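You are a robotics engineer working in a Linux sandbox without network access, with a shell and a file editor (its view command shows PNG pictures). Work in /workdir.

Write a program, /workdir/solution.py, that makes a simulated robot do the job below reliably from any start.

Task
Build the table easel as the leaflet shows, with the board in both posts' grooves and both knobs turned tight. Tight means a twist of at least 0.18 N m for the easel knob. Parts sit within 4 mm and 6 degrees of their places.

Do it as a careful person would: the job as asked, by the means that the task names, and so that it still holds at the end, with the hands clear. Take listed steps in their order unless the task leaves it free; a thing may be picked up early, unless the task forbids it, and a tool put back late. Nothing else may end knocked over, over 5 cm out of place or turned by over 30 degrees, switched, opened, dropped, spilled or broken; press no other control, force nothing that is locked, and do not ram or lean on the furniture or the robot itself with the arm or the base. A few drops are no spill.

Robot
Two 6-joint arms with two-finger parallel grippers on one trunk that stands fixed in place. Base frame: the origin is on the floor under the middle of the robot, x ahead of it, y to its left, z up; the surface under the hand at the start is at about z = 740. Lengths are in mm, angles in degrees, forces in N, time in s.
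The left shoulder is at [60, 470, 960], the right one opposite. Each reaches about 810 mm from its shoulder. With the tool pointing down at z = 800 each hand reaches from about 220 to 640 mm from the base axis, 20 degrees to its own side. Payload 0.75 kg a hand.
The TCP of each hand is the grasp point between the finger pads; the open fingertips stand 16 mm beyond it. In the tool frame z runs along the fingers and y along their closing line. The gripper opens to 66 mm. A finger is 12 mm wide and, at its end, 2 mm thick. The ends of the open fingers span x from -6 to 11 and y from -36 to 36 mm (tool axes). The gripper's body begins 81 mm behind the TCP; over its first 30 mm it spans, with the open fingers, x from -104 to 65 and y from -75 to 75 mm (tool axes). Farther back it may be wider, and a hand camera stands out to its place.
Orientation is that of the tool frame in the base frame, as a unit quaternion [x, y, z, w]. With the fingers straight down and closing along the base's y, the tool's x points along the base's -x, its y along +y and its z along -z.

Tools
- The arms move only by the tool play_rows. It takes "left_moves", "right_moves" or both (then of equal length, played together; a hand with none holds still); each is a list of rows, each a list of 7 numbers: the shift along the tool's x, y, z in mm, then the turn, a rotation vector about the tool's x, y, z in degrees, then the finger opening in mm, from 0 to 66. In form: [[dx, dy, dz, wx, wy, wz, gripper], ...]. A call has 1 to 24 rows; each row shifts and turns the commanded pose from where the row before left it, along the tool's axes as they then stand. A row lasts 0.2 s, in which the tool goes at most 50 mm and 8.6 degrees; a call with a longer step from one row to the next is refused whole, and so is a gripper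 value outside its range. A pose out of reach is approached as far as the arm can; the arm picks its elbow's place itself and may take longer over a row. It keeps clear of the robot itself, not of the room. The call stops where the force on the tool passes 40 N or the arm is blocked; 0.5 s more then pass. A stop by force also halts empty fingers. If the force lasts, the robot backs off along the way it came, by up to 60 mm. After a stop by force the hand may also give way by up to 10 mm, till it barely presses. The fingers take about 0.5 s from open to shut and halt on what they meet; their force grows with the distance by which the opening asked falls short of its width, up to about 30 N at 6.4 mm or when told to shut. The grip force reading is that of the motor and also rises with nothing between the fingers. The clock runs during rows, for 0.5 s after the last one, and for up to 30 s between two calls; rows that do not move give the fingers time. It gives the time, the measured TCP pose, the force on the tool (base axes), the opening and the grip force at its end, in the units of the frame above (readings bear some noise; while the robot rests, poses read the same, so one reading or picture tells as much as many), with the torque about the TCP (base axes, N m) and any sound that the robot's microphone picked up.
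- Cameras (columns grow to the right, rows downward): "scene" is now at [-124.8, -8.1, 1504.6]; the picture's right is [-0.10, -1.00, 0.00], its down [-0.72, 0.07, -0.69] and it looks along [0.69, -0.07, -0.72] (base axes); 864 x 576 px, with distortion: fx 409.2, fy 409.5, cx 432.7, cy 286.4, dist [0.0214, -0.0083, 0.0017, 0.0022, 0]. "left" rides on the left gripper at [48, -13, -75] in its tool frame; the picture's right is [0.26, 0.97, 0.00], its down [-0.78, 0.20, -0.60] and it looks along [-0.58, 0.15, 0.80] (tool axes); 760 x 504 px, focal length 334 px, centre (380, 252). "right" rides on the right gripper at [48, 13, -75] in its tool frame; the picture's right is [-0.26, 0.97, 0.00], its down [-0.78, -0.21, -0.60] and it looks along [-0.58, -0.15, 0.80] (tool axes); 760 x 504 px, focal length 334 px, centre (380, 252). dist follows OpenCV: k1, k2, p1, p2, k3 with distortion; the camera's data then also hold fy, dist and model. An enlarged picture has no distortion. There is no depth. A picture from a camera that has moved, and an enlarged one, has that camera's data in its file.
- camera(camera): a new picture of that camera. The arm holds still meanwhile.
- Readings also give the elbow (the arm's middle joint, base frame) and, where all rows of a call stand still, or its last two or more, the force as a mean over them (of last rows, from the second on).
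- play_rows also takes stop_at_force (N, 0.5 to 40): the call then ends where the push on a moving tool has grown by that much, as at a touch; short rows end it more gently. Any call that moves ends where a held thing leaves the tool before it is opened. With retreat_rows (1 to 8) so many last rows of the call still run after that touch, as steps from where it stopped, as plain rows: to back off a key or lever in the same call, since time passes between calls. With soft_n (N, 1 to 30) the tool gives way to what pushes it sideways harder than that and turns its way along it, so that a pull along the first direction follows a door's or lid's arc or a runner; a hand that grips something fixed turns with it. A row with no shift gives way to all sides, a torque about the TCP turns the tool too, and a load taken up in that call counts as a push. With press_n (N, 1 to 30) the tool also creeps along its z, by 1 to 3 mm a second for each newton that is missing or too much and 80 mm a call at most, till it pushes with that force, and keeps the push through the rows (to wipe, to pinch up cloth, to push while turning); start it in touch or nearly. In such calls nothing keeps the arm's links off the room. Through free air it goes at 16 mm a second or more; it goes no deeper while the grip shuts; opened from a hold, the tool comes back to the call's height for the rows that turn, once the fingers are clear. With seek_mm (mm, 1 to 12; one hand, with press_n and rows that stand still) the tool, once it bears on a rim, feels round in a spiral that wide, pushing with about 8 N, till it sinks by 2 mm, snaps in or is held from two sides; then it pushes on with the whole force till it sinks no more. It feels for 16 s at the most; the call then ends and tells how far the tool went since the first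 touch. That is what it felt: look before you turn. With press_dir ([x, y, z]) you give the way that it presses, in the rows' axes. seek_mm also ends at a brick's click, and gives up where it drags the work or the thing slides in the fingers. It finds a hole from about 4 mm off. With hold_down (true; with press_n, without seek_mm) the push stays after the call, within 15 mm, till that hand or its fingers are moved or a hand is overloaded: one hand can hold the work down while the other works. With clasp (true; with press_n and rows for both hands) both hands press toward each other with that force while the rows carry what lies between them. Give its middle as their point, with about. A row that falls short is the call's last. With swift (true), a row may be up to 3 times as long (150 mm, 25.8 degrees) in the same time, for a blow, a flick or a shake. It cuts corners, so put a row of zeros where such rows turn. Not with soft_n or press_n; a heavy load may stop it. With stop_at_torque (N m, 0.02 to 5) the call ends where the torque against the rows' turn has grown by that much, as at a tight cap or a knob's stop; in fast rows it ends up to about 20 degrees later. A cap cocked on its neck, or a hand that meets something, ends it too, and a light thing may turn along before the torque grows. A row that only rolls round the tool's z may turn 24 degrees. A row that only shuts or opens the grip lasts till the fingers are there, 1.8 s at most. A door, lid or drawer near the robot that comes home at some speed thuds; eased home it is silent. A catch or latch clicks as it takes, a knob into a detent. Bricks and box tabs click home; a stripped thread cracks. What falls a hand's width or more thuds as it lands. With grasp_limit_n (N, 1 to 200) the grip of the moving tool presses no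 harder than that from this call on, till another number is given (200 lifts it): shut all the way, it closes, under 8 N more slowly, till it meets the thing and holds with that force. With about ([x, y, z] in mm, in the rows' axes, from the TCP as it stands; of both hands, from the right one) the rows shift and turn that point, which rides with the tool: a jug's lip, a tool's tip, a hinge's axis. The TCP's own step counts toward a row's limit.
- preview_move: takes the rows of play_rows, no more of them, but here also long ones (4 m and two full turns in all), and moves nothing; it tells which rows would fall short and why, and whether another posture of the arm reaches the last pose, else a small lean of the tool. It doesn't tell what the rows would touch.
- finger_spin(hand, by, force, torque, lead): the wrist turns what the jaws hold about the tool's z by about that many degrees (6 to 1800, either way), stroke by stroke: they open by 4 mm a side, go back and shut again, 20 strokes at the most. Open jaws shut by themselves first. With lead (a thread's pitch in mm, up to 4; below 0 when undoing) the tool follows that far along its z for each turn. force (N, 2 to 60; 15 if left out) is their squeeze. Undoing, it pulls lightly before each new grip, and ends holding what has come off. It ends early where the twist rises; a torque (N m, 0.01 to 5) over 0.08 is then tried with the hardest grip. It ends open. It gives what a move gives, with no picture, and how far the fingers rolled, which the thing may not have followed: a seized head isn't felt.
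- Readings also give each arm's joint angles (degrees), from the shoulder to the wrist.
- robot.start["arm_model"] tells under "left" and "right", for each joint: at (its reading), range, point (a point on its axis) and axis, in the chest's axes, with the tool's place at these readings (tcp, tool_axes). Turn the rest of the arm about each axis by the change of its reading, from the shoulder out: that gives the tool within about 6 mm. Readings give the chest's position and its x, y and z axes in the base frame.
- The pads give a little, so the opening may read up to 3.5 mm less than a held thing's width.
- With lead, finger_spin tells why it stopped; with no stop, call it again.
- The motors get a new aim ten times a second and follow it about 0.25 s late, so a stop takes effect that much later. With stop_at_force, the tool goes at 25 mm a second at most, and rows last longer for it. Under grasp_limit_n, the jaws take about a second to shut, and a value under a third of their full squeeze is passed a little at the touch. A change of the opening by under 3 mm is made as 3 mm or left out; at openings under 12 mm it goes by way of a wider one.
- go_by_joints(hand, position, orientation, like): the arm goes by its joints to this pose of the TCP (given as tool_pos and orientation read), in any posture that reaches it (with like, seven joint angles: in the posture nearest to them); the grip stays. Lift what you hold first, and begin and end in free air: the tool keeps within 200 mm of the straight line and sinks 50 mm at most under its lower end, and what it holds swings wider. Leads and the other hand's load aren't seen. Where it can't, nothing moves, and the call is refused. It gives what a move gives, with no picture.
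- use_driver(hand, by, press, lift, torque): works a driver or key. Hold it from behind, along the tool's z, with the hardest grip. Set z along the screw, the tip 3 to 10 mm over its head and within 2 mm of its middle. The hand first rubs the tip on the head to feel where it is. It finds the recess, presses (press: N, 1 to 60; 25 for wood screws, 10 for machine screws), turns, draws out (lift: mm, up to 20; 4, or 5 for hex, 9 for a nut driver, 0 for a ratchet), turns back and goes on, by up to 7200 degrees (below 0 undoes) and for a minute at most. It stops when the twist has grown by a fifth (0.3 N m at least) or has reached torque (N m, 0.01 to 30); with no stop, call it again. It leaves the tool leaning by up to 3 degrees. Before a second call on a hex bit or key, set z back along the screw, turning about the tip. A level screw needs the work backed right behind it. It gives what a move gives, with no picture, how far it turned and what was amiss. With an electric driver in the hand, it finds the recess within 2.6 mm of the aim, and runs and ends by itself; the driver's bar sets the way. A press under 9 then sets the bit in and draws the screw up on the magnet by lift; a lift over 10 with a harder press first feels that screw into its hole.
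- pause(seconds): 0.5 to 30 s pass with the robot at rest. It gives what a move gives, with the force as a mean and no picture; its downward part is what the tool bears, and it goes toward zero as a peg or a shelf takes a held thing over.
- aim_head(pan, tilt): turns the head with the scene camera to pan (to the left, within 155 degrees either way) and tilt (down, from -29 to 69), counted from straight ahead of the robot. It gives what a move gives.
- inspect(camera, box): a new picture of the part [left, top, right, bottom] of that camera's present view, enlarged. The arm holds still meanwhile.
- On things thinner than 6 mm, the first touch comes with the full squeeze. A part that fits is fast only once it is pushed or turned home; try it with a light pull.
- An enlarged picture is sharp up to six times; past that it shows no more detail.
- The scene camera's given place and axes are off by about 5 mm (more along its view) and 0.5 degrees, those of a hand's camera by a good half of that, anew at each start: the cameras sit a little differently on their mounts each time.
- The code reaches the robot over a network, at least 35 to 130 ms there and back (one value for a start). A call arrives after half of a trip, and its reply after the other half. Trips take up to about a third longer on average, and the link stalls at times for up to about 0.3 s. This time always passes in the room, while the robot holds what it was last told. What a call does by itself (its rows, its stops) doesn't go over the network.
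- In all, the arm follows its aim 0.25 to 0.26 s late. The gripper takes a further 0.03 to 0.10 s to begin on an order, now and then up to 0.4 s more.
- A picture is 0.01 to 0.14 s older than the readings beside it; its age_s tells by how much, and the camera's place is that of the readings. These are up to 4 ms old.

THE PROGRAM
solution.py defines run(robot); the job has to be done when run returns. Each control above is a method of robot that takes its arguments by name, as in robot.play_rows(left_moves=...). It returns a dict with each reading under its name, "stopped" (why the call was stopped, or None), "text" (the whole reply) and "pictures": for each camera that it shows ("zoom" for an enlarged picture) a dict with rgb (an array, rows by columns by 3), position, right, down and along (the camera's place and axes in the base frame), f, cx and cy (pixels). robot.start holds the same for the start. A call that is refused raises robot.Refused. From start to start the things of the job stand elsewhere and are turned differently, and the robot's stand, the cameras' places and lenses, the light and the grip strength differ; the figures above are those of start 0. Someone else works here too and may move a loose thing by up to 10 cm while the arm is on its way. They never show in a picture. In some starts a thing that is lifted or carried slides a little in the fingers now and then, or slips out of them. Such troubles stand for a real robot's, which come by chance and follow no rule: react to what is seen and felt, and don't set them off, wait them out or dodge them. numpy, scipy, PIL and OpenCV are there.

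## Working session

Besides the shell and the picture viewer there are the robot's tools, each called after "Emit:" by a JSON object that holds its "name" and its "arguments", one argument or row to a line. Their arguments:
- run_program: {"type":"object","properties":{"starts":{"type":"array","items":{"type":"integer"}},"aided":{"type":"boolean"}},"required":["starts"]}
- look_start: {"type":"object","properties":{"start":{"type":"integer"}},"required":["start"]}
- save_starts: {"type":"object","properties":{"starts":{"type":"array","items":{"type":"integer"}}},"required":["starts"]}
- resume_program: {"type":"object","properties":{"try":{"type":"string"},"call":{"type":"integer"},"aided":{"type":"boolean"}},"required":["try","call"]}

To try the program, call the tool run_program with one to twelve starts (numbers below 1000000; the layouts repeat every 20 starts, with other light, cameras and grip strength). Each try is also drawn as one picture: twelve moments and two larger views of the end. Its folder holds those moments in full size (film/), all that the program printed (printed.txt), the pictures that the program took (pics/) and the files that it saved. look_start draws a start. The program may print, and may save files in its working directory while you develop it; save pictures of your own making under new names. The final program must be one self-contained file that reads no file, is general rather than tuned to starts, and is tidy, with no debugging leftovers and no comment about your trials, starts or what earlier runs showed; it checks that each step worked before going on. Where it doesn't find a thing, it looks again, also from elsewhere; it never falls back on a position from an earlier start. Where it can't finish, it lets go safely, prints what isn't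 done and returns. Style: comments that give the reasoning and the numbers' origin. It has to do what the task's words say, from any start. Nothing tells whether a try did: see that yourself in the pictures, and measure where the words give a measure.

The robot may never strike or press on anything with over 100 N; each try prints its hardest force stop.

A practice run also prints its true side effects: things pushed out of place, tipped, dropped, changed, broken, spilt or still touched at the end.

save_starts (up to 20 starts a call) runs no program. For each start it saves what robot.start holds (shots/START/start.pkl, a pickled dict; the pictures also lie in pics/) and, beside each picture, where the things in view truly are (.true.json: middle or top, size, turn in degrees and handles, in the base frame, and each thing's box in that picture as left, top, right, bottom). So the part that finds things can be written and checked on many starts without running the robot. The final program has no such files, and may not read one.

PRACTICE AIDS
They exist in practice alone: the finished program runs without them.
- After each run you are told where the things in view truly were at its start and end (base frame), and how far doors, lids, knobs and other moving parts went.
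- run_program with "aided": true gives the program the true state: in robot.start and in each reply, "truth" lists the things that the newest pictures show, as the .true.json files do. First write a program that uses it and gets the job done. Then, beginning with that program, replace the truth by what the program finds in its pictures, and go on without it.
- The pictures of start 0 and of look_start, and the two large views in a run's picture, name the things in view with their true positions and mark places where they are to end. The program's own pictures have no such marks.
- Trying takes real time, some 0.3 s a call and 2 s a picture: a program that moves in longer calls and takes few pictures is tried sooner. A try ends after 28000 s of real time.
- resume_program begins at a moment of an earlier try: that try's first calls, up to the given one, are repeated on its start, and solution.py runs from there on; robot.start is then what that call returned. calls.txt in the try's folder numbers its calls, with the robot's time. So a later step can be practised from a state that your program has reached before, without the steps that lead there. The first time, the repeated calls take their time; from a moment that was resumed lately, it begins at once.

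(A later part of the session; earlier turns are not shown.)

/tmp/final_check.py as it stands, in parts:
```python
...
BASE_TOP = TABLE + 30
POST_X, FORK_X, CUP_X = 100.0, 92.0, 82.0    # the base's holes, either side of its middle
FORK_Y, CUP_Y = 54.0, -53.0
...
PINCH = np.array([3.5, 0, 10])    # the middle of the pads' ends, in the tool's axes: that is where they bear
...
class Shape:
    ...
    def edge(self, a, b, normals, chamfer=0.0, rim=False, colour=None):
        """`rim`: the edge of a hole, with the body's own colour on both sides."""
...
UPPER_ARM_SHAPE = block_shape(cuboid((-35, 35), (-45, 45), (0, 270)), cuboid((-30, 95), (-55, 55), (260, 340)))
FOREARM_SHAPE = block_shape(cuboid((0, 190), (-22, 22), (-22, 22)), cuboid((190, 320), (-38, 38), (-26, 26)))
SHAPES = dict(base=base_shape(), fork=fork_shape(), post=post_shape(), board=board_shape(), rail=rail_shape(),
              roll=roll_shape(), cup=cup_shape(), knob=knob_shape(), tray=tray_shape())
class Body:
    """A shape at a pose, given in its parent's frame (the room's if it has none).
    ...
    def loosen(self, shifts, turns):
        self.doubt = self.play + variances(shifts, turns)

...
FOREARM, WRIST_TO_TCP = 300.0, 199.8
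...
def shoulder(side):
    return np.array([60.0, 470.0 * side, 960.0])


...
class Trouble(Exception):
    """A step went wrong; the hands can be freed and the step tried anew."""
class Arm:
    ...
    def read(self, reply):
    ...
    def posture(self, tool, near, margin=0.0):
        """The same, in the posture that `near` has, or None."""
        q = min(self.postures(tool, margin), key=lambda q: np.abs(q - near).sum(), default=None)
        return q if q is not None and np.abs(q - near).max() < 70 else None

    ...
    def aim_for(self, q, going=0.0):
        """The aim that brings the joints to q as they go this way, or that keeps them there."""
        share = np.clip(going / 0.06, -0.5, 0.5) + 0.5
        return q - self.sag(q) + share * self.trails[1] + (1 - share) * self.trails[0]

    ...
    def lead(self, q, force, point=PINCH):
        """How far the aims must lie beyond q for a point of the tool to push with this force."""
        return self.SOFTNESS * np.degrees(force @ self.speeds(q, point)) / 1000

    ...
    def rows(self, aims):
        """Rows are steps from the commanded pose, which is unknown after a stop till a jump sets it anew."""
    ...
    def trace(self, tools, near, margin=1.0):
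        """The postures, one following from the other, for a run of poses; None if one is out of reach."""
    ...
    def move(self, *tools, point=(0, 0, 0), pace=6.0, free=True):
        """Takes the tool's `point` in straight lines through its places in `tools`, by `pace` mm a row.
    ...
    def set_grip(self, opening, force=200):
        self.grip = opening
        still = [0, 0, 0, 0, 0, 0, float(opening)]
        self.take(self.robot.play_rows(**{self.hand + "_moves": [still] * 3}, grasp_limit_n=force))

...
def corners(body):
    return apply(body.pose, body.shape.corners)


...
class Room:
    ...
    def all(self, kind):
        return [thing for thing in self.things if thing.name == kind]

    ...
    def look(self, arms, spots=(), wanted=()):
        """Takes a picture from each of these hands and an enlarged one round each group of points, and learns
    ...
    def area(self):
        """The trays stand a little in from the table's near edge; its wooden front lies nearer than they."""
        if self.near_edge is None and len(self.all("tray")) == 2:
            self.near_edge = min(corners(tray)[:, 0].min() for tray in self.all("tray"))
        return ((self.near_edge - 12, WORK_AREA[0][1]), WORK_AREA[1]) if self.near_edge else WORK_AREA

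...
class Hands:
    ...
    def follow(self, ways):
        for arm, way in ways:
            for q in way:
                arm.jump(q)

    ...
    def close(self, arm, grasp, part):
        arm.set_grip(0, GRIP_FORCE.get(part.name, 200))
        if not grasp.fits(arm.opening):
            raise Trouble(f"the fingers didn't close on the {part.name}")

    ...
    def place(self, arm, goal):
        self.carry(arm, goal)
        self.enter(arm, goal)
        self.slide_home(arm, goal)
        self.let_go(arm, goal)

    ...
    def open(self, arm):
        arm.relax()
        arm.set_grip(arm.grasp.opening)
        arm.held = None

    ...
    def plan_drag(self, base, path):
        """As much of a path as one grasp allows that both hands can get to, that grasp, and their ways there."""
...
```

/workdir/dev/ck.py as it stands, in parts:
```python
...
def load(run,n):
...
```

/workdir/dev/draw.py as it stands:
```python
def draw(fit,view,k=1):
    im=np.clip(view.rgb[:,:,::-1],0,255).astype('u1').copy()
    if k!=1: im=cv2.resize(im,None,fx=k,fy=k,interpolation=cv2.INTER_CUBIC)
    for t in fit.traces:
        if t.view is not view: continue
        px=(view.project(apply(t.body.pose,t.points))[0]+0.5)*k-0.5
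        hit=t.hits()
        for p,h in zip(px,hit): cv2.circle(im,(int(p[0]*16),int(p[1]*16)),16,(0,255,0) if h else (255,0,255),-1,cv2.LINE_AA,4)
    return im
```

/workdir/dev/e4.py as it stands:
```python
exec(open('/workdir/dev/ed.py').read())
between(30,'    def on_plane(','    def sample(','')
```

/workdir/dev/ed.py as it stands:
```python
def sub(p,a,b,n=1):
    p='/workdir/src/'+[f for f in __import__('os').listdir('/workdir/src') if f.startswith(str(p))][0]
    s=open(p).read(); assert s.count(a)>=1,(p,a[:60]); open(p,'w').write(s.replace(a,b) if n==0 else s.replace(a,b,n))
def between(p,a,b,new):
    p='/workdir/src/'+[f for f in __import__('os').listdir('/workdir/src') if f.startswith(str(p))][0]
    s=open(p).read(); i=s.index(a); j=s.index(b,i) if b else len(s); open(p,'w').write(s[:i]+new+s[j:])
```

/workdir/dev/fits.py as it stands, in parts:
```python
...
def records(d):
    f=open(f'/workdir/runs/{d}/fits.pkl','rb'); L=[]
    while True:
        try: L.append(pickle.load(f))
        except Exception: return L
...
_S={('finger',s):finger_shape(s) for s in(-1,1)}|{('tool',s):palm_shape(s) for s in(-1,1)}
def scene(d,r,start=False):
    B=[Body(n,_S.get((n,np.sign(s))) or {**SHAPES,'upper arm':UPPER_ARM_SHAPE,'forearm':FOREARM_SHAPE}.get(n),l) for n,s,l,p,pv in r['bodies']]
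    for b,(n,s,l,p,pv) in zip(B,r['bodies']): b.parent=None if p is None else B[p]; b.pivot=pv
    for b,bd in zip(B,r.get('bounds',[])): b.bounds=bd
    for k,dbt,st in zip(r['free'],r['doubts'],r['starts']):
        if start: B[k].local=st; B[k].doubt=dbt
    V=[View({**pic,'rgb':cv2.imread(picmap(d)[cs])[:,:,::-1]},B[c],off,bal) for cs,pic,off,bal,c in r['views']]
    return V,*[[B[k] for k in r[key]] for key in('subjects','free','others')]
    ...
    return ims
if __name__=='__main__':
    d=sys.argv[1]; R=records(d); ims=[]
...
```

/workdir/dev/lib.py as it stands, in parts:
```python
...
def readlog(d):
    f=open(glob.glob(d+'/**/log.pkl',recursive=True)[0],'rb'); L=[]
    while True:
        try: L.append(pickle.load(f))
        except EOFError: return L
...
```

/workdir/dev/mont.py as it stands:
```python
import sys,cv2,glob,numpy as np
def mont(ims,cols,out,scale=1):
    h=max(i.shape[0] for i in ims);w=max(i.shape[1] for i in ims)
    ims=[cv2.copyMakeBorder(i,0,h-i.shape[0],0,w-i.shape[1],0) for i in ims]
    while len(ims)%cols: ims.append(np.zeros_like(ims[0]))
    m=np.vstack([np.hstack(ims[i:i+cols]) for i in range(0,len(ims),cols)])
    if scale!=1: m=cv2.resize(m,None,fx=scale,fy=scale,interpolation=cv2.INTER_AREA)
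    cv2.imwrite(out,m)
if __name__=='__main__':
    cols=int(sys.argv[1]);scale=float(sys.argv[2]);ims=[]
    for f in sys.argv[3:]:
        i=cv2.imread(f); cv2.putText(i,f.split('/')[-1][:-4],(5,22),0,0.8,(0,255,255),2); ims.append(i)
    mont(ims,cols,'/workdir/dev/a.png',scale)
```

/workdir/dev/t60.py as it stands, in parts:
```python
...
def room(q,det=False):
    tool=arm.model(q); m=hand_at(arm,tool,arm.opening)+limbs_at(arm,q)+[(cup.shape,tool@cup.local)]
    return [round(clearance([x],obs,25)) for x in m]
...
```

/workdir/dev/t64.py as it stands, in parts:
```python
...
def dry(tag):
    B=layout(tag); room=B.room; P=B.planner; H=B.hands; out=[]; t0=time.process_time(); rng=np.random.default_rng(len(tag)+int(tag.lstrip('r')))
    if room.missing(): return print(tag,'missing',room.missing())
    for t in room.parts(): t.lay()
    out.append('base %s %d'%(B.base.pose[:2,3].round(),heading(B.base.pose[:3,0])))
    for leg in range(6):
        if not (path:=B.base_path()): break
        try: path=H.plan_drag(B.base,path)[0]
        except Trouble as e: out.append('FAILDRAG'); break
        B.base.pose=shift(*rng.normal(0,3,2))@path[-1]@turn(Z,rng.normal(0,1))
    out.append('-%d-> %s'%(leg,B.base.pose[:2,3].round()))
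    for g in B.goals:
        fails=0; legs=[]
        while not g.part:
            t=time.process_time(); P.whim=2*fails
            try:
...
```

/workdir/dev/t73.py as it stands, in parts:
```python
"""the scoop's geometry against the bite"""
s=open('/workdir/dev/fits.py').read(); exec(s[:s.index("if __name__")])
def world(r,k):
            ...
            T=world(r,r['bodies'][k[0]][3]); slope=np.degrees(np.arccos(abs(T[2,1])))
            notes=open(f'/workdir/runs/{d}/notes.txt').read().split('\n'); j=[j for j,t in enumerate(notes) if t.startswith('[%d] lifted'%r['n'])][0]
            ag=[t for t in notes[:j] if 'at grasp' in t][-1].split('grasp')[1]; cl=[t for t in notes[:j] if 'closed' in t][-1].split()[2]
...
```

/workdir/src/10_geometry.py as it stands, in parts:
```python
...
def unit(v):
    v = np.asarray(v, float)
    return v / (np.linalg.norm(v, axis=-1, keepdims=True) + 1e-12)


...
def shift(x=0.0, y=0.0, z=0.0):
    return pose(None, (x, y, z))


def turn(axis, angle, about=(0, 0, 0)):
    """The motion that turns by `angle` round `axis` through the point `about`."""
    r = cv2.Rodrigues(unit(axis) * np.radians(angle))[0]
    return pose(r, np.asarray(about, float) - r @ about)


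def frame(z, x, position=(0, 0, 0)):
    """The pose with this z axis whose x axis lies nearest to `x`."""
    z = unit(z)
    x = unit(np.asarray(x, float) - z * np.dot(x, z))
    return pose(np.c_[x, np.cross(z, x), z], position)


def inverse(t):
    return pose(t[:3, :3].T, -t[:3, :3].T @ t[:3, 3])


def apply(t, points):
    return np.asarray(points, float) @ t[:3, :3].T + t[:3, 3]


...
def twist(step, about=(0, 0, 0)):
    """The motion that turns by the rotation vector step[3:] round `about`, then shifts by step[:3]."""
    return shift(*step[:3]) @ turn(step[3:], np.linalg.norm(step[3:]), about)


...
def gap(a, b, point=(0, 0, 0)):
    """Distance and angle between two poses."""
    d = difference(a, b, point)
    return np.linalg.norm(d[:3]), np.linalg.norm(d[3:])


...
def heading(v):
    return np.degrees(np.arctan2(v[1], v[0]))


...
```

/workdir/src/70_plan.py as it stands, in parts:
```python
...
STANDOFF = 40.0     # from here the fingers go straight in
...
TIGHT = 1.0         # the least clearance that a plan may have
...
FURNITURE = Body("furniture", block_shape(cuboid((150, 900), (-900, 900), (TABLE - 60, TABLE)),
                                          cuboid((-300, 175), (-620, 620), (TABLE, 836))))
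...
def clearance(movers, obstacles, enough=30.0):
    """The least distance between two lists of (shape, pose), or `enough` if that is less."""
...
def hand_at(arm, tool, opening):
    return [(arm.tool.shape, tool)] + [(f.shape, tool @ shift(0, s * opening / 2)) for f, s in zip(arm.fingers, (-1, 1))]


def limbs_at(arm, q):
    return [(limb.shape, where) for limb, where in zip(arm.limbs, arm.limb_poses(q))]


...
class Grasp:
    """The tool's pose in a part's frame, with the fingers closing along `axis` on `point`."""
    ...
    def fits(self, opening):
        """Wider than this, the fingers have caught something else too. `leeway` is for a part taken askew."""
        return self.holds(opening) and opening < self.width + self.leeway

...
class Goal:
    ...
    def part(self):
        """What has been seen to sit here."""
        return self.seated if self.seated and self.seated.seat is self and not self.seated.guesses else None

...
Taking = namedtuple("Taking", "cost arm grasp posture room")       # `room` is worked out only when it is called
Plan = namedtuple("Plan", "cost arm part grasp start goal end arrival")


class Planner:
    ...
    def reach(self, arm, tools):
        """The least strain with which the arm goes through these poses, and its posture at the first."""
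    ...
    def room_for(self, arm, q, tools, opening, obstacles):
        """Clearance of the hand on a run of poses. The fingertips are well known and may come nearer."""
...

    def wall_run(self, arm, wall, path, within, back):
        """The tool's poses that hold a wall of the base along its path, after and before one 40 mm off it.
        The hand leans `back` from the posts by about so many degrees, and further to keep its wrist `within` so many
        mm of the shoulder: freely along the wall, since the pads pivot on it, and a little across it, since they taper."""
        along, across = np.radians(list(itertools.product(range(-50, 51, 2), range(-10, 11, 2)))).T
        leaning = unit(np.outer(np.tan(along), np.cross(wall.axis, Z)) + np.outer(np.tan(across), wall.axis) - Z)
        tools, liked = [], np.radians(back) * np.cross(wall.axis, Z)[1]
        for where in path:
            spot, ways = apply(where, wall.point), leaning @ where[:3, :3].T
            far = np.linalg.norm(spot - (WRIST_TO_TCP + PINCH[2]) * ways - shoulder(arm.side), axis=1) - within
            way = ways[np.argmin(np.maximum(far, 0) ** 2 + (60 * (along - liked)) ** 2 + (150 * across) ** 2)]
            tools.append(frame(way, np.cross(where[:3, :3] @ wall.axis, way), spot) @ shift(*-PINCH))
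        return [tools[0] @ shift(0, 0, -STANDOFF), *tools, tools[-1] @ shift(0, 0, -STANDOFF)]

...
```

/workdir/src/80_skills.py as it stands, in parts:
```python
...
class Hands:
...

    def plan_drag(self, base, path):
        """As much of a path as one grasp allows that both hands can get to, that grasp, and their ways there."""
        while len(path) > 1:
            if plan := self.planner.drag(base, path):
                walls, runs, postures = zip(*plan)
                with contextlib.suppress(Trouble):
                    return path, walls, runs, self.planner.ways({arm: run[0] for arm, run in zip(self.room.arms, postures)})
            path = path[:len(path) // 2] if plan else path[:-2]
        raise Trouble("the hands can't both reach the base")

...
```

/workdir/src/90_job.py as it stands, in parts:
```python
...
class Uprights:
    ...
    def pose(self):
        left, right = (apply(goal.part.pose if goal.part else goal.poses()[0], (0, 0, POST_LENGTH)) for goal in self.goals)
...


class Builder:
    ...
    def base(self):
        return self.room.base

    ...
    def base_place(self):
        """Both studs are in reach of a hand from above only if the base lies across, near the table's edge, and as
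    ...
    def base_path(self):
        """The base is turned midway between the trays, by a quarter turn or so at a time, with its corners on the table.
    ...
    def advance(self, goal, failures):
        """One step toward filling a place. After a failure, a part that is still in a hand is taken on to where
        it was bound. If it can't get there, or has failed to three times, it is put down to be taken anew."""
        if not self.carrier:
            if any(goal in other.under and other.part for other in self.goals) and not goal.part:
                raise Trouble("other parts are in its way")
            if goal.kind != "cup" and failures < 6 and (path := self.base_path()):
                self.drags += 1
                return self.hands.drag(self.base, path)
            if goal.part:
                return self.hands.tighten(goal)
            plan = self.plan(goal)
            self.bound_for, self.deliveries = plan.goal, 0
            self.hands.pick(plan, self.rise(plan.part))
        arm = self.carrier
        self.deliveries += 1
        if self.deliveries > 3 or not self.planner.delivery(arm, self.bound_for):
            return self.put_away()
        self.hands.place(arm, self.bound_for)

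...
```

View /workdir/dev/a.png

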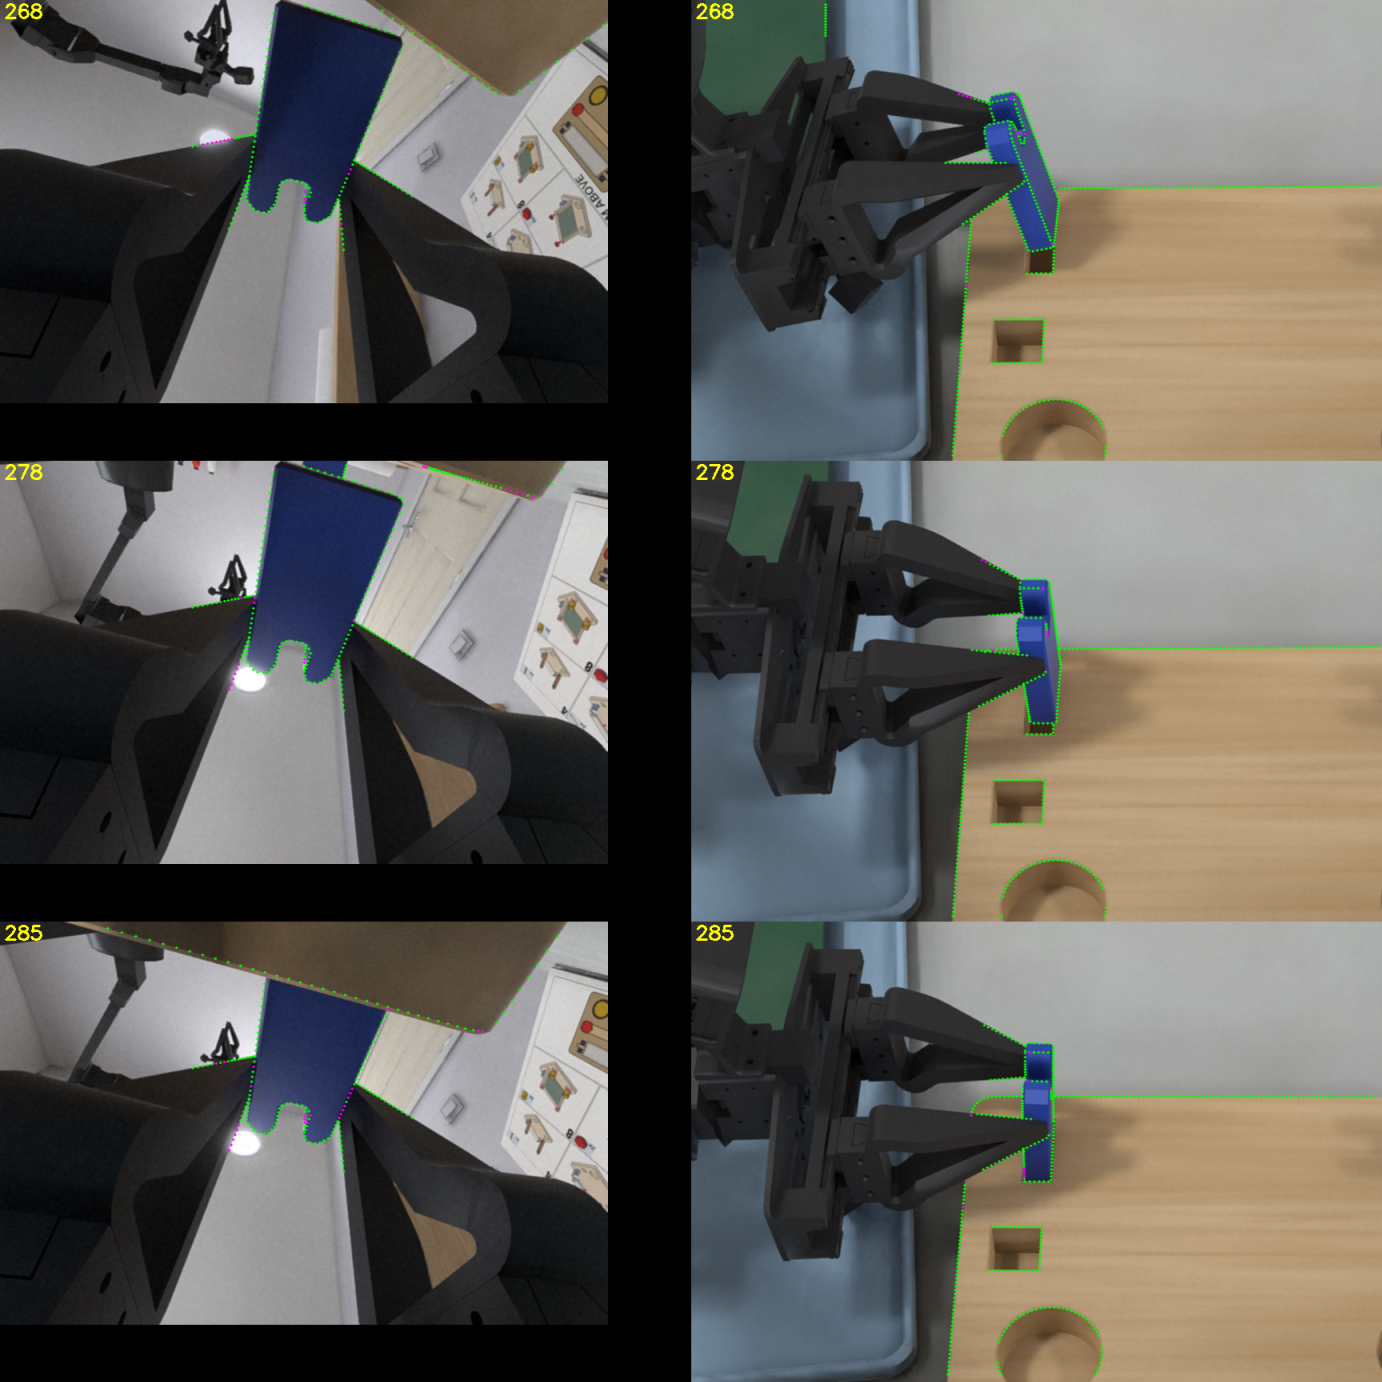

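```bash
cd /workdir; python3 - <<'E'
exec(open('/workdir/dev/lib.py').read())
L=readlog('runs/028_start313')
for i in list(range(121,138))+[285,286]:
    n,k,r=L[i]
    if 'left_tool_pos' in r and n in('play_rows','go_by_joints'): print(i,n,len(k.get('left_moves',[])),r['time_s'],r['left_tool_pos'],r['left_wrist_force'],r['left_joint angles'],str(r.get('stopped'))[:30])
for i in (133,286):
    print(np.round(L[i][1]['left_moves'],1)); print(L[i][2]['text'][:500])
E
python3 dev/fits.py 028_start313 132 135
```

```text
121 play_rows 8 201.9 [386.4, -103.8, 827.7] [-2.3, 3.3, -0.1] [57.8, 50.6, 0.0, 61.9, 15.2, 33.6, 136.5] None
122 play_rows 24 207.4 [393.8, -106.7, 828.0] [-2.8, 3.1, 5.6] [54.9, 51.1, 0.0, 63.8, 34.9, 30.7, 121.9] None
123 play_rows 20 212.1 [404.2, -100.7, 824.9] [-1.9, 3.4, 2.0] [51.2, 52.1, 0.0, 66.2, 57.9, 31.8, 103.3] None
124 play_rows 12 215.2 [404.1, -101.2, 821.0] [-3.0, 5.3, 6.1] [51.2, 52.7, 0.0, 65.9, 58.3, 31.8, 102.9] None
127 play_rows 11 218.5 [408.5, -99.0, 817.5] [-2.4, 5.8, 8.5] [49.8, 53.2, 0.0, 71.0, 83.3, 30.7, 78.0] None
130 play_rows 22 224.1 [408.9, -100.2, 817.3] [-1.8, 3.0, 6.7] [49.7, 53.5, 0.0, 70.6, 83.8, 31.1, 77.7] None
133 play_rows 11 227.6 [424.2, -97.4, 833.7] [-6.8, 11.5, 23.9] [47.8, 53.8, 0.0, 73.4, 105.7, 35.3, 57.8] None
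136 play_rows 22 233.2 [425.5, -99.0, 833.9] [1.4, 0.8, 11.3] [48.0, 54.0, 0.0, 72.9, 105.9, 34.7, 58.4] None
286 play_rows 11 480.1 [424.9, 91.5, 829.9] [-1.2, 2.2, 3.5] [27.8, 58.1, 0.0, 100.9, -55.3, -90.4, 16.3] stopped in row 10 (left hand):
[[ 6.6 -3.3 -3.6  0.   1.1 -0.4  0. ]
 [-3.6 -0.6  0.8  0.1  1.2 -0.1  0. ]
 [-3.7 -0.6  0.7  0.1  1.2 -0.   0. ]
 [-3.7 -0.6  0.6  0.1  1.2 -0.   0. ]
 [-3.7 -0.6  0.6  0.1  1.2 -0.   0. ]
 [-3.7 -0.6  0.5  0.1  1.2 -0.   0. ]
 [-3.7 -0.6  0.5  0.1  1.2 -0.   0. ]
 [ 0.   0.   0.   0.   0.   0.   0. ]
 [ 0.   0.   0.   0.   0.   0.   0. ]
 [12.5  1.2 -0.4 -0.   0.8  0.6  0. ]
 [ 0.   0.   0.   0.   0.   0.   0. ]]
time_s: 227.6
left_tool_pos: [424.2, -97.4, 833.7]
left_orientation: [0.623, -0.544, 0.408, 0.386]
left_wrist_force: [-6.8, 11.5, 23.9]
left_moment: [4.25, 1.04, 1.27]
left_grip_width: 32.9
left_gripper_force: 29.1
left_joint angles: [47.8, 53.8, 0.0, 73.4, 105.7, 35.3, 57.8]
left_elbow: [246.0, 263.9, 1089.0]
right_tool_pos: [252.8, -509.6, 1049.0]
right_orientation: [-0.03, 0.998, 0.05, 0.009]
right_wrist_force: [1.1, 0.4, -0.5]
right_moment: [-0.01, 0.04, -0.03]
right_grip_width: 25.3
right_g
[[ 0.3  3.9 -0.4 -0.3 -0.9 -0.4  0. ]
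 [ 3.5  0.1 -0.8  0.  -0.5  0.1  0. ]
 [ 3.5  0.1 -0.9  0.  -0.5  0.1  0. ]
 [ 3.4  0.1 -0.9  0.  -0.5  0.1  0. ]
 [ 3.4  0.  -0.9  0.  -0.5  0.1  0. ]
 [ 3.4  0.  -1.   0.  -0.5  0.1  0. ]
 [ 3.4  0.  -1.   0.  -0.5  0.1  0. ]
 [ 0.   0.   0.   0.   0.   0.   0. ]
 [ 0.   0.   0.   0.   0.   0.   0. ]
 [-5.9 -2.5  3.8  0.6 -0.2  0.2  0. ]
 [ 0.   0.   0.   0.   0.   0.   0. ]]
time_s: 480.1
left_tool_pos: [424.9, 91.5, 829.9]
left_orientation: [0.43, 0.459, -0.52, 0.579]
left_wrist_force: [-1.2, 2.2, 3.5]
left_moment: [0.72, 0.08, 0.08]
left_grip_width: 32.9
left_gripper_force: 28.8
left_joint angles: [27.8, 58.1, 0.0, 100.9, -55.3, -90.4, 16.3]
left_elbow: [312.9, 336.1, 1068.0]
right_tool_pos: [253.5, -510.0, 1050.1]
right_orientation: [-0.026, 0.998, 0.048, 0.006]
right_wrist_force: [-1.1, -0.3, 0.3]
right_moment: [0.01, 0.02, 0.0]
right_grip_width: 46.0
right_grip
132 base 0.93 post 0.89 fork 0.93 knob 1.00 finger 1.00 finger 1.00
135 base 0.95 roll 0.39 rail 1.00 post 0.84 post 0.97 fork 0.94 knob 0.93 knob 1.00 finger 1.00 finger 0.90
```

```bash
cd /workdir; cat > dev/t74.py <<'E'
"""palm's clearance at the end pose, as the part is held at each look"""
s=open('/workdir/dev/fits.py').read(); exec(s[:s.index("if __name__")])
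import re
class Fake: pass
for d in sys.argv[1:]:
    R=[r for r in records(d) if not r['tag']]; notes=open(f'/workdir/runs/{d}/notes.txt').read().split('\n')
    seen={int(l[1:l.index(']')]):l for l in notes if '   seen' in l}; out=[]; last=None
    plans=[(int(l[1:l.index(']')]),l) for l in notes if 'PLAN' in l]
    for r in {r['n']:r for r in R if r['n'] in seen}.values():
        B=[Body(n,_S.get((n,np.sign(s))) or {**SHAPES,'upper arm':UPPER_ARM_SHAPE,'forearm':FOREARM_SHAPE}.get(n),l) for n,s,l,p,pv in r['bodies']]
        for b,(n,s,l,p,pv) in zip(B,r['bodies']): b.parent=None if p is None else B[p]
        held=[b for b in B if b.name in SHAPES and b.parent is not None and b.parent.name=='tool']
        if not held: continue
        h=held[0]; v=[float(x) for x in re.findall(r'-?\d+\.?\d*(?:e-?\d+)?',seen[r['n']].split('seen')[1])]
        miss=np.reshape(v[:-3],(-1,3)).mean(0); tip={'board':None}.get(h.name,(0,0,0))
        if tip is None: tip=(0,0,-78*np.sign(h.pose[2,2]))
        P=apply(h.pose,tip); T=shift(*-miss)@twist(np.r_[0,0,0,-np.array(v[-3:])],P)@h.parent.pose
        obs=[(b.shape,b.pose) for b in B if b.name in SHAPES and b is not h]+[(FURNITURE.shape,np.eye(4))]
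        c=clearance([(h.parent.shape,T)],obs,20); key=[p for p in plans if p[0]<r['n']][-1]
        if key is not last: out.append([key[1].split('PLAN')[1].split('[')[0].strip(),[]]); last=key
        out[-1][1].append(round(c))
    for k,c in out:
        if min(c)<4 and 'tray' not in k: print(d,k,c)
E
python3 dev/t74.py $(ls runs | grep -E "^02[78]")
```

```text
027_start201 left fork -> left fork 13.4 left [9, 10, 0, -3, -1]
027_start206 right fork -> right fork 6.7 left [12, 12, 3, -3, -4, -5]
027_start219 right post -> socket 7.6 right [8, 9, 6, 4, 3, 2]
027_start232 right fork -> right fork 9.5 left [20, 20, 15, 7, 7, -1]
027_start237 left fork -> left fork 7.4 left [10, 11, 4, 0]
028_start305 left fork -> left fork 6.8 left [14, 14, 5, 5, -6, -6, -5, -4, -3]
028_start313 right fork -> right fork 8.4 left [15, 15, 13, 13, -6, -14, -14, -12, -12]
028_start313 left fork -> left fork 6.1 left [12, 12, 4, 0, -3, -2, -3, -7, -7, -7, -7, -11, -12, -12, -12, -13, -12, -20]
028_start313 left fork -> left fork 7.6 left [12, 12, -2, -3]
028_start316 left fork -> left fork 7.3 left [14, 14, 14, 14, 5, -2, -2, -6, -4]
028_start316 board -> board 25.1 left [15, 16, 10, 3, 4, 3, 0, -5, -12, -12, -12, -12, -12, -12, -12, -12, -12, -12, -12, -12, -12, -12, -12, -12, -12, -12, -12, -12]
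028_start317 left post -> left post 8.7 right [8, 9, 6, 7, 1, 1, -1, 0, -2]
```

```bash
cd /workdir; cp -r src dev/src_v7; ls runs/028_start318/ck*; cat dev/ck.py; cat > dev/t75.py <<'E'
exec(open('/workdir/dev/ck.py').read())
note=lambda *a:None
B=load('028_start318',int(sys.argv[1])); P=B.planner; base=B.base; R=B.room
print(base.pose[:2,3],heading(base.pose[:3,0]),R.area(),[corners(t)[:,:2].min(0).round().tolist()+corners(t)[:,:2].max(0).round().tolist() for t in R.all('tray')])
path=B.base_path(); print([(p[:2,3].round().tolist(),round(heading(p[:3,0]))) for p in path])
path=path[:2]
for arm in R.arms:
  obstacles=P.obstacles(arm,[base])
  for side in(-1,1):
    for (point,axis,width),flip,within in itertools.product((((side*114.5,CUP_Y,-8),X,21),((side*CUP_X,-80.5,-8),Y,11)),(-1,1),(575,540,480)):
        wall=Grasp(point,flip*axis,-Z,width,leeway=8); tools=P.wall_run(arm,wall,path,within,0); cost,q=P.reach(arm,tools)
        if q is not None: print(arm.hand,side,point,apply(base.pose,point).round(),flip,within,round(cost,1),q.round(),tools[1][:3,2].round(2),round(P.room_for(arm,q,tools,wall.opening,obstacles),1))
E
python3 dev/t75.py $(ls runs/028_start318/ck* | sed 's/.*ck//;s/.pkl//' | sort -n | head -1)
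```

```text
runs/028_start318/ck040.pkl
runs/028_start318/ck043.pkl
runs/028_start318/ck046.pkl
runs/028_start318/ck059.pkl
runs/028_start318/ck062.pkl
runs/028_start318/ck065.pkl
runs/028_start318/ck068.pkl
runs/028_start318/ck081.pkl
runs/028_start318/ck116.pkl
runs/028_start318/ck119.pkl
runs/028_start318/ck122.pkl
runs/028_start318/ck125.pkl
runs/028_start318/ck137.pkl
runs/028_start318/ck140.pkl
runs/028_start318/ck143.pkl
runs/028_start318/ck146.pkl
runs/028_start318/ck158.pkl
runs/028_start318/ck161.pkl
runs/028_start318/ck164.pkl
exec(open('/workdir/dev/lib.py').read())
import time
note=print
checkpoint=trace_fit=lambda *a:None
class _R: pass
def load(run,n):
    d='/workdir/runs/'+run; r=_R(); r.start=readlog(d)[0][2]; B=Builder(r); R=B.room
    f=sorted((int(os.path.basename(p)[2:-4]),p) for p in glob.glob(d+'/ck*.pkl')); c=pickle.load(open([p for k,p in f if k<=n][-1],'rb')); R.head.local=c['head']
    for a,s in zip(R.arms,c['arms']):
        a.camera.local=s.pop('cam'); a.__dict__.update(s); a.update_bodies()
    R.things=[Body(n,SHAPES[n],l) for n,l,*_ in c['things']]
    for t,(n,l,p,play,pivot) in zip(R.things,c['things']): t.parent=None if p is None else R.things[p]; t.play=t.doubt=play; t.pivot=pivot
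    p=loadpic(sorted(glob.glob(d+'/pics/*_scene.png'))[1][:-4]); R.whole=View(p,R.head,stated_pose(p)); B.list_goals()
    for t in R.things:
        if not t.parent: t.lay()
    for g,k,tight in zip(B.goals,c['goals'],c.get('tight',[1]*11)):
        if k is not None: g.seat(R.things[k],B.base); g.tight=tight
    return B
[438.67 -45.83] 176.05838544354074 ((np.float64(307.9113769123328), -700), (720, 700)) [[327.0, -444.0, 661.0, -159.0], [320.0, 164.0, 663.0, 460.0]]
[([439.0, -46.0], 176), ([441.0, -34.0], 176), ([443.0, -22.0], 176), ([446.0, -10.0], 176), ([448.0, 2.0], 176), ([448.0, 2.0], -175), ([448.0, 2.0], -165), ([448.0, 2.0], -156), ([448.0, 2.0], -146), ([448.0, 2.0], -137), ([448.0, 2.0], -128), ([448.0, 2.0], -118), ([448.0, 2.0], -109), ([448.0, 2.0], -99), ([448.0, 2.0], -90), ([436.0, 2.0], -90), ([424.0, 1.0], -90), ([412.0, 1.0], -90), ([400.0, 0.0], -90)]
left -1 (-82.0, -80.5, -8) [526.  29. 762.] -1 540 3.8 [-50.  52.  62.  26.  45. -61.] [ 0.5  -0.09 -0.86] 10
left -1 (-82.0, -80.5, -8) [526.  29. 762.] -1 480 3.0 [-53.  48.  79.  60.  30. -94.] [ 0.68 -0.17 -0.71] 10
left -1 (-82.0, -80.5, -8) [526.  29. 762.] 1 575 7.0 [-48.  58.  47.  13.  60. 130.] [ 0.34 -0.05 -0.94] 10
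left -1 (-82.0, -80.5, -8) [526.  29. 762.] 1 540 3.6 [-51.  51.  63.  27.  44. 118.] [ 0.5  -0.09 -0.86] 10
left -1 (-82.0, -80.5, -8) [526.  29. 762.] 1 480 3.1 [-53.  48.  80.  61.  30.  83.] [ 0.68 -0.17 -0.71] 10
left 1 (114.5, -53.0, -8) [328.  15. 762.] -1 575 0.1 [-60.  46.  66.  -1.  67.  34.] [ 0.  0. -1.] 10
left 1 (114.5, -53.0, -8) [328.  15. 762.] -1 540 0.1 [-60.  46.  66.  -1.  67.  34.] [ 0.  0. -1.] 10
left 1 (114.5, -53.0, -8) [328.  15. 762.] -1 480 0.2 [-56.  37.  85. -11.  45.  44.] [ 0.02 -0.24 -0.97] 10
left 1 (114.5, -53.0, -8) [328.  15. 762.] 1 575 0.0 [ -59.   45.   69.   -1.   66. -145.] [ 0.  0. -1.] 10
left 1 (114.5, -53.0, -8) [328.  15. 762.] 1 540 0.0 [ -59.   45.   69.   -1.   66. -145.] [ 0.  0. -1.] 10
left 1 (114.5, -53.0, -8) [328.  15. 762.] 1 480 0.3 [ -56.   36.   87.  -11.   44. -136.] [ 0.02 -0.24 -0.97] 10
left 1 (82.0, -80.5, -8) [362.  40. 762.] -1 575 0.0 [-54.  46.  67.  -1.  67. -50.] [ 0.  0. -1.] 10
left 1 (82.0, -80.5, -8) [362.  40. 762.] -1 540 0.0 [-54.  46.  67.  -1.  67. -50.] [ 0.  0. -1.] 10
left 1 (82.0, -80.5, -8) [362.  40. 762.] -1 480 0.2 [-58.  38.  83.   9.  48. -59.] [ 0.2  -0.08 -0.98] 10
left 1 (82.0, -80.5, -8) [362.  40. 762.] 1 575 0.0 [-55.  45.  69.  -1.  66. 129.] [ 0.  0. -1.] 10
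left 1 (82.0, -80.5, -8) [362.  40. 762.] 1 540 0.0 [-55.  45.  69.  -1.  66. 129.] [ 0.  0. -1.] 10
left 1 (82.0, -80.5, -8) [362.  40. 762.] 1 480 0.2 [-59.  37.  85.   9.  48. 120.] [ 0.2  -0.08 -0.98] 10
right 1 (114.5, -53.0, -8) [328.  15. 762.] -1 575 2.2 [ 60.  50.  60.  -0.  73. 149.] [ 0.  0. -1.] 10
right 1 (114.5, -53.0, -8) [328.  15. 762.] -1 540 0.3 [ 59.  46.  66.   2.  66. 148.] [ 0.01  0.07 -1.  ] 10
right 1 (114.5, -53.0, -8) [328.  15. 762.] -1 480 0.4 [ 56.  36.  89.  13.  39. 137.] [ 0.06  0.34 -0.94] 10
right 1 (114.5, -53.0, -8) [328.  15. 762.] 1 575 2.8 [ 60.  51.  56.  -0.  74. -31.] [ 0.  0. -1.] 10
right 1 (114.5, -53.0, -8) [328.  15. 762.] 1 540 0.7 [ 59.  48.  64.   2.  67. -32.] [ 0.01  0.07 -1.  ] 10
right 1 (114.5, -53.0, -8) [328.  15. 762.] 1 480 0.4 [ 56.  37.  87.  13.  40. -43.] [ 0.06  0.34 -0.94] 10
right 1 (82.0, -80.5, -8) [362.  40. 762.] -1 575 5.4 [59. 57. 44. -3. 76. 59.] [ 0.07  0.03 -1.  ] 10
right 1 (82.0, -80.5, -8) [362.  40. 762.] -1 540 2.2 [ 62.  49.  62. -12.  60.  67.] [ 0.25  0.09 -0.96] 10
right 1 (82.0, -80.5, -8) [362.  40. 762.] -1 480 1.9 [ 67.  45.  76. -33.  48.  85.] [ 0.48  0.12 -0.87] 10
right 1 (82.0, -80.5, -8) [362.  40. 762.] 1 575 5.0 [  60.   57.   46.   -3.   76. -120.] [ 0.07  0.03 -1.  ] 10
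right 1 (82.0, -80.5, -8) [362.  40. 762.] 1 540 2.2 [  63.   49.   63.  -13.   60. -113.] [ 0.25  0.09 -0.96] 10
right 1 (82.0, -80.5, -8) [362.  40. 762.] 1 480 2.0 [ 68.  45.  76. -33.  48. -94.] [ 0.48  0.12 -0.87] 3.0
```

```bash
cd /workdir; cat dev/ed.py; cat > dev/e1.py <<'E'
exec(open('/workdir/dev/ed.py').read())
between(70,'    def wall_run(self',None,'''    def wall_run(self, arm, wall, path, within, outward):
        """The tool's poses that hold a wall of the base along its path, after and before one 40 mm off it.
        The hand leans `outward` by about so many degrees, and further to keep its wrist `within` so many mm
        of the shoulder: freely along the wall, since the pads pivot on it, and a little across it, since they taper."""
        along, across = np.radians(list(itertools.product(range(-50, 51, 2), range(-10, 11, 2)))).T
        leaning = unit(np.outer(np.tan(along), np.cross(wall.axis, Z)) + np.outer(np.tan(across), wall.axis) - Z)
        tools, liked = [], -np.radians(outward) * np.sign(np.cross(wall.axis, Z) @ wall.point)
        for where in path:
            spot, ways = apply(where, wall.point), leaning @ where[:3, :3].T
            far = np.linalg.norm(spot - (WRIST_TO_TCP + PINCH[2]) * ways - shoulder(arm.side), axis=1) - within
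            way = ways[np.argmin(np.maximum(far, 0) ** 2 + (60 * (along - liked)) ** 2 + (150 * across) ** 2)]
            tools.append(frame(way, np.cross(where[:3, :3] @ wall.axis, way), spot) @ shift(*-PINCH))
        return [tools[0] @ shift(0, 0, -STANDOFF), *tools, tools[-1] @ shift(0, 0, -STANDOFF)]

    def holds(self, arm, base, path, side):
        """The ways in which an arm can hold, all along a path, a wall between a cup's recess and the base's edge."""
        found, load = [], [part for part in self.room.things if part.parent is base]
        obstacles = self.obstacles(arm, [base, *load])
        loads = [[(part.shape, where @ part.local) for part in load] for where in (path[0], *path, path[-1])]
        walls = (((side * 114.5, CUP_Y, -8), X, 21), ((side * CUP_X, -80.5, -8), Y, 11))
        for (point, axis, width), flip, within, outward in itertools.product(walls, (-1, 1), (575, 540, 480), (0, 25, 45)):
            wall = Grasp(point, flip * axis, -Z, width, leeway=8)
            tools = self.wall_run(arm, wall, path, within, outward)
            if any(np.allclose(tools, hold.tools, atol=0.05) for hold in found):
                continue
            cost, q = self.reach(arm, tools)
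            postures = q is not None and arm.trace(tools, q)
            if postures and all(self.room_for(arm, q, [tool], wall.opening, obstacles + more) > TIGHT
                                for q, tool, more in zip(postures, tools, loads)):
                cost += 8 * max(1 + tool[2, 2] for tool in tools) + self.whim * self.lot.random()
                found.append(Hold(cost, arm, wall, tools, postures))
        return found

    def drag(self, base, path):
        """A hold for each arm, or None if they can't both follow the path. Where they come and go,
        each needs more room beside the other than while both hold on."""
        pairs = [pair for way in (-1, 1)
                 for pair in itertools.product(*[self.holds(arm, base, path, way * arm.side) for arm in self.room.arms])]
        best, last = (np.inf, None), len(path) + 1
        for pair in sorted(pairs, key=lambda pair: pair[0].cost + pair[1].cost):
            cost, least = pair[0].cost + pair[1].cost, 30
            for k in (0, last, *range(1, last, 2)):
                if least > 8 and cost + (30 - least) / 4 < best[0]:
                    hands = [hand_at(arm, tools[k], wall.opening) + limbs_at(arm, postures[k])
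                             for _, arm, wall, tools, postures in pair]
                    more = 16 * (k in (0, last))
                    least = clearance(*hands, least + more) - more
            if least > 8 and cost + (30 - least) / 4 < best[0]:
                best = (cost + (30 - least) / 4, pair)
        note("drag", len(path), round(best[0], 1), [(h.wall.point, h.postures[0].round(), h.postures[-1].round()) for h in best[1] or []])
        return best[1]

    def tow(self, base, path):
        """A hold for one arm alone. The further it lies beside the line of the base's middle, the more the base swings."""
        way = unit((inverse(path[0]) @ path[-1])[:3, 3])
        holds = [hold for arm in self.room.arms for side in (-1, 1) for hold in self.holds(arm, base, path, side)]
        return sorted(holds, key=lambda hold: hold.cost + abs(np.cross(hold.wall.point, way)[2]) / 8)[:1]
''')
sub(70,'''Plan = namedtuple("Plan", "cost arm part grasp start goal end arrival")
''','''Plan = namedtuple("Plan", "cost arm part grasp start goal end arrival")
Hold = namedtuple("Hold", "cost arm wall tools postures")          # of the base, on its way
''')
between(80,'    def plan_drag(self',None,'''    def plan_drag(self, base, path, place):
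        """As much of a path as both hands can follow with one grasp, their holds, and their ways there.
        If that is next to nothing, one hand tows the base 45 mm toward its place, where it is in better reach."""
        way, shortest = unit(place[:3, 3] - base.pose[:3, 3]), min(len(path), 4)
        for planner, path in ((self.planner.drag, path), (self.planner.tow, [shift(*15 * k * way) @ base.pose for k in range(4)])):
            while len(path) >= shortest:
                if holds := planner(base, path):
                    with contextlib.suppress(Trouble):
                        return path, holds, self.planner.ways({hold.arm: hold.postures[0] for hold in holds})
                path = path[:len(path) // 2] if holds else path[:-2]
        raise Trouble("the hands can't reach the base")

    def drag(self, base, path, place):
        """Slides the base along a path, held at its ends."""
        path, holds, ways = self.plan_drag(base, path, place)
        arms = [hold.arm for hold in holds]
        for hold in holds:
            hold.arm.grasp = hold.wall
            hold.arm.set_grip(hold.wall.opening)
        self.follow(ways)
        base.loosen((2, 2, 0), (0, 0, 1))
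        self.room.look(arms, [corners(base)], [base])
        if gap(base.pose, path[0])[0] > 6:
            raise Trouble("the base has moved")
        for hold in holds:
            hold.arm.move(base.pose @ inverse(path[0]) @ hold.tools[1], pace=5, free=False)
        try:
            for arm in arms:
                self.close(arm, arm.grasp, base)
            self.pull(base, path, holds)
        finally:
            for arm in arms:
                self.open(arm)
            for arm in arms:
                arm.move(arm.tool.pose @ shift(0, 0, -STANDOFF), free=False)
            base.loosen((3, 3, 0), (0, 0, 2))
        self.room.look(arms, [corners(base)], [base])
        note("base", base.pose[:2, 3], heading(base.pose[:3, 0]), "wanted", path[-1][:2, 3], heading(path[-1][:3, 0]))

    def pull(self, base, path, holds):
        """The soft joints trail under the base's friction, so each hand adds a level force that grows with
        what the base trailed, up to 8 N, and takes 1.5 N of its weight. The base is taken to follow the pads."""
        arms = [hold.arm for hold in holds]

        def pads():
            return np.array([apply(arm.tool.pose, PINCH + side * arm.grasp.width / 2 * Y) for arm in arms for side in (-1, 1)])

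        held, forces = apply(inverse(base.pose), pads()), np.zeros((len(arms), 3))
        middles = (held[::2] + held[1::2]) / 2
        for k in [*range(1, len(path)), len(path) - 1]:
            spots, moves = apply(path[k], middles), {}
            for arm, hold, spot, force in zip(arms, holds, spots, forces):
                q = arm.posture(pose(hold.tools[k + 1][:3, :3], spot) @ shift(*-PINCH), arm.q)
                if q is None:
                    raise Trouble(f"the {arm.hand} hand can't follow the base")
                aim = arm.aim_for(q, q - arm.q) + arm.lead(q, force + 1.5 * Z)
                moves[arm.hand + "_moves"] = arm.rows(np.linspace(arm.aim, aim, 7)[1:])
            reply = self.room.robot.play_rows(**moves)
            for arm in arms:
                arm.read(reply)
                arm.aim = None if reply["stopped"] else arm.aim
            if not all(arm.grasp.holds(arm.opening) for arm in arms):
                return
            before, now = ((points - points.mean(0)) @ (1, 1j, 0) for points in (held, pads()))
            swung = turn(Z, np.angle(np.vdot(before, now), deg=True))
            base.pose = shift(*(pads().mean(0) - apply(swung, held.mean(0)))[:2], BASE_TOP) @ swung
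            forces = 0.9 * forces + 0.2 * (spots - apply(base.pose, middles))
            forces /= np.maximum(1, np.linalg.norm(forces, axis=1, keepdims=True) / 8)
            note("   dragged", k, (apply(base.pose, middles) - spots).ravel().round(), forces[:, :2].ravel().round(1), *[np.round(reply[a.hand + "_wrist_force"]) for a in arms], *[a.opening for a in arms])
            if reply["stopped"]:
                return
''')
sub(90,'return self.hands.drag(self.base, path)','return self.hands.drag(self.base, path, self.base_place())')
E
python3 dev/e1.py; grep -n "def apply" -A4 src/10_geometry.py; grep -n "^SIDE" src/*.py; sed -i 's/H.plan_drag(B.base,path)/H.plan_drag(B.base,path,B.base_place())/' dev/t64.py; head -12 dev/lib.py
```

```text
def sub(p,a,b,n=1):
    p='/workdir/src/'+[f for f in __import__('os').listdir('/workdir/src') if f.startswith(str(p))][0]
    s=open(p).read(); assert s.count(a)>=1,(p,a[:60]); open(p,'w').write(s.replace(a,b) if n==0 else s.replace(a,b,n))
def between(p,a,b,new):
    p='/workdir/src/'+[f for f in __import__('os').listdir('/workdir/src') if f.startswith(str(p))][0]
    s=open(p).read(); i=s.index(a); j=s.index(b,i) if b else len(s); open(p,'w').write(s[:i]+new+s[j:])
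54:def apply(t, points):
55-    return np.asarray(points, float) @ t[:3, :3].T + t[:3, 3]
56-
57-
58-def rotvec(t):
src/40_kinematics.py:8:SIDE = dict(left=1, right=-1)
import glob, json, pickle, sys, os
import numpy as np, cv2
np.set_printoptions(precision=2,suppress=True,linewidth=200)
for _f in sorted(glob.glob('/workdir/src/[0-9]*.py')): exec(compile(open(_f).read(),_f,'exec'))
sys.path.insert(0,'/workdir/dev')
from mont import mont
def loadpic(p):
    c=json.load(open(p+'.json')); c['rgb']=cv2.imread(p+'.png')[:,:,::-1]; return c
exec(open('/workdir/dev/draw.py').read())
def truth_bodies(i,things=None):
    T=things or json.load(open(f'/workdir/shots/{i}/pics/000_scene.true.json'))['things']; out=[]
    ry=[t['yaw'] for t in T if t['name']=='paper roll'][0]
```

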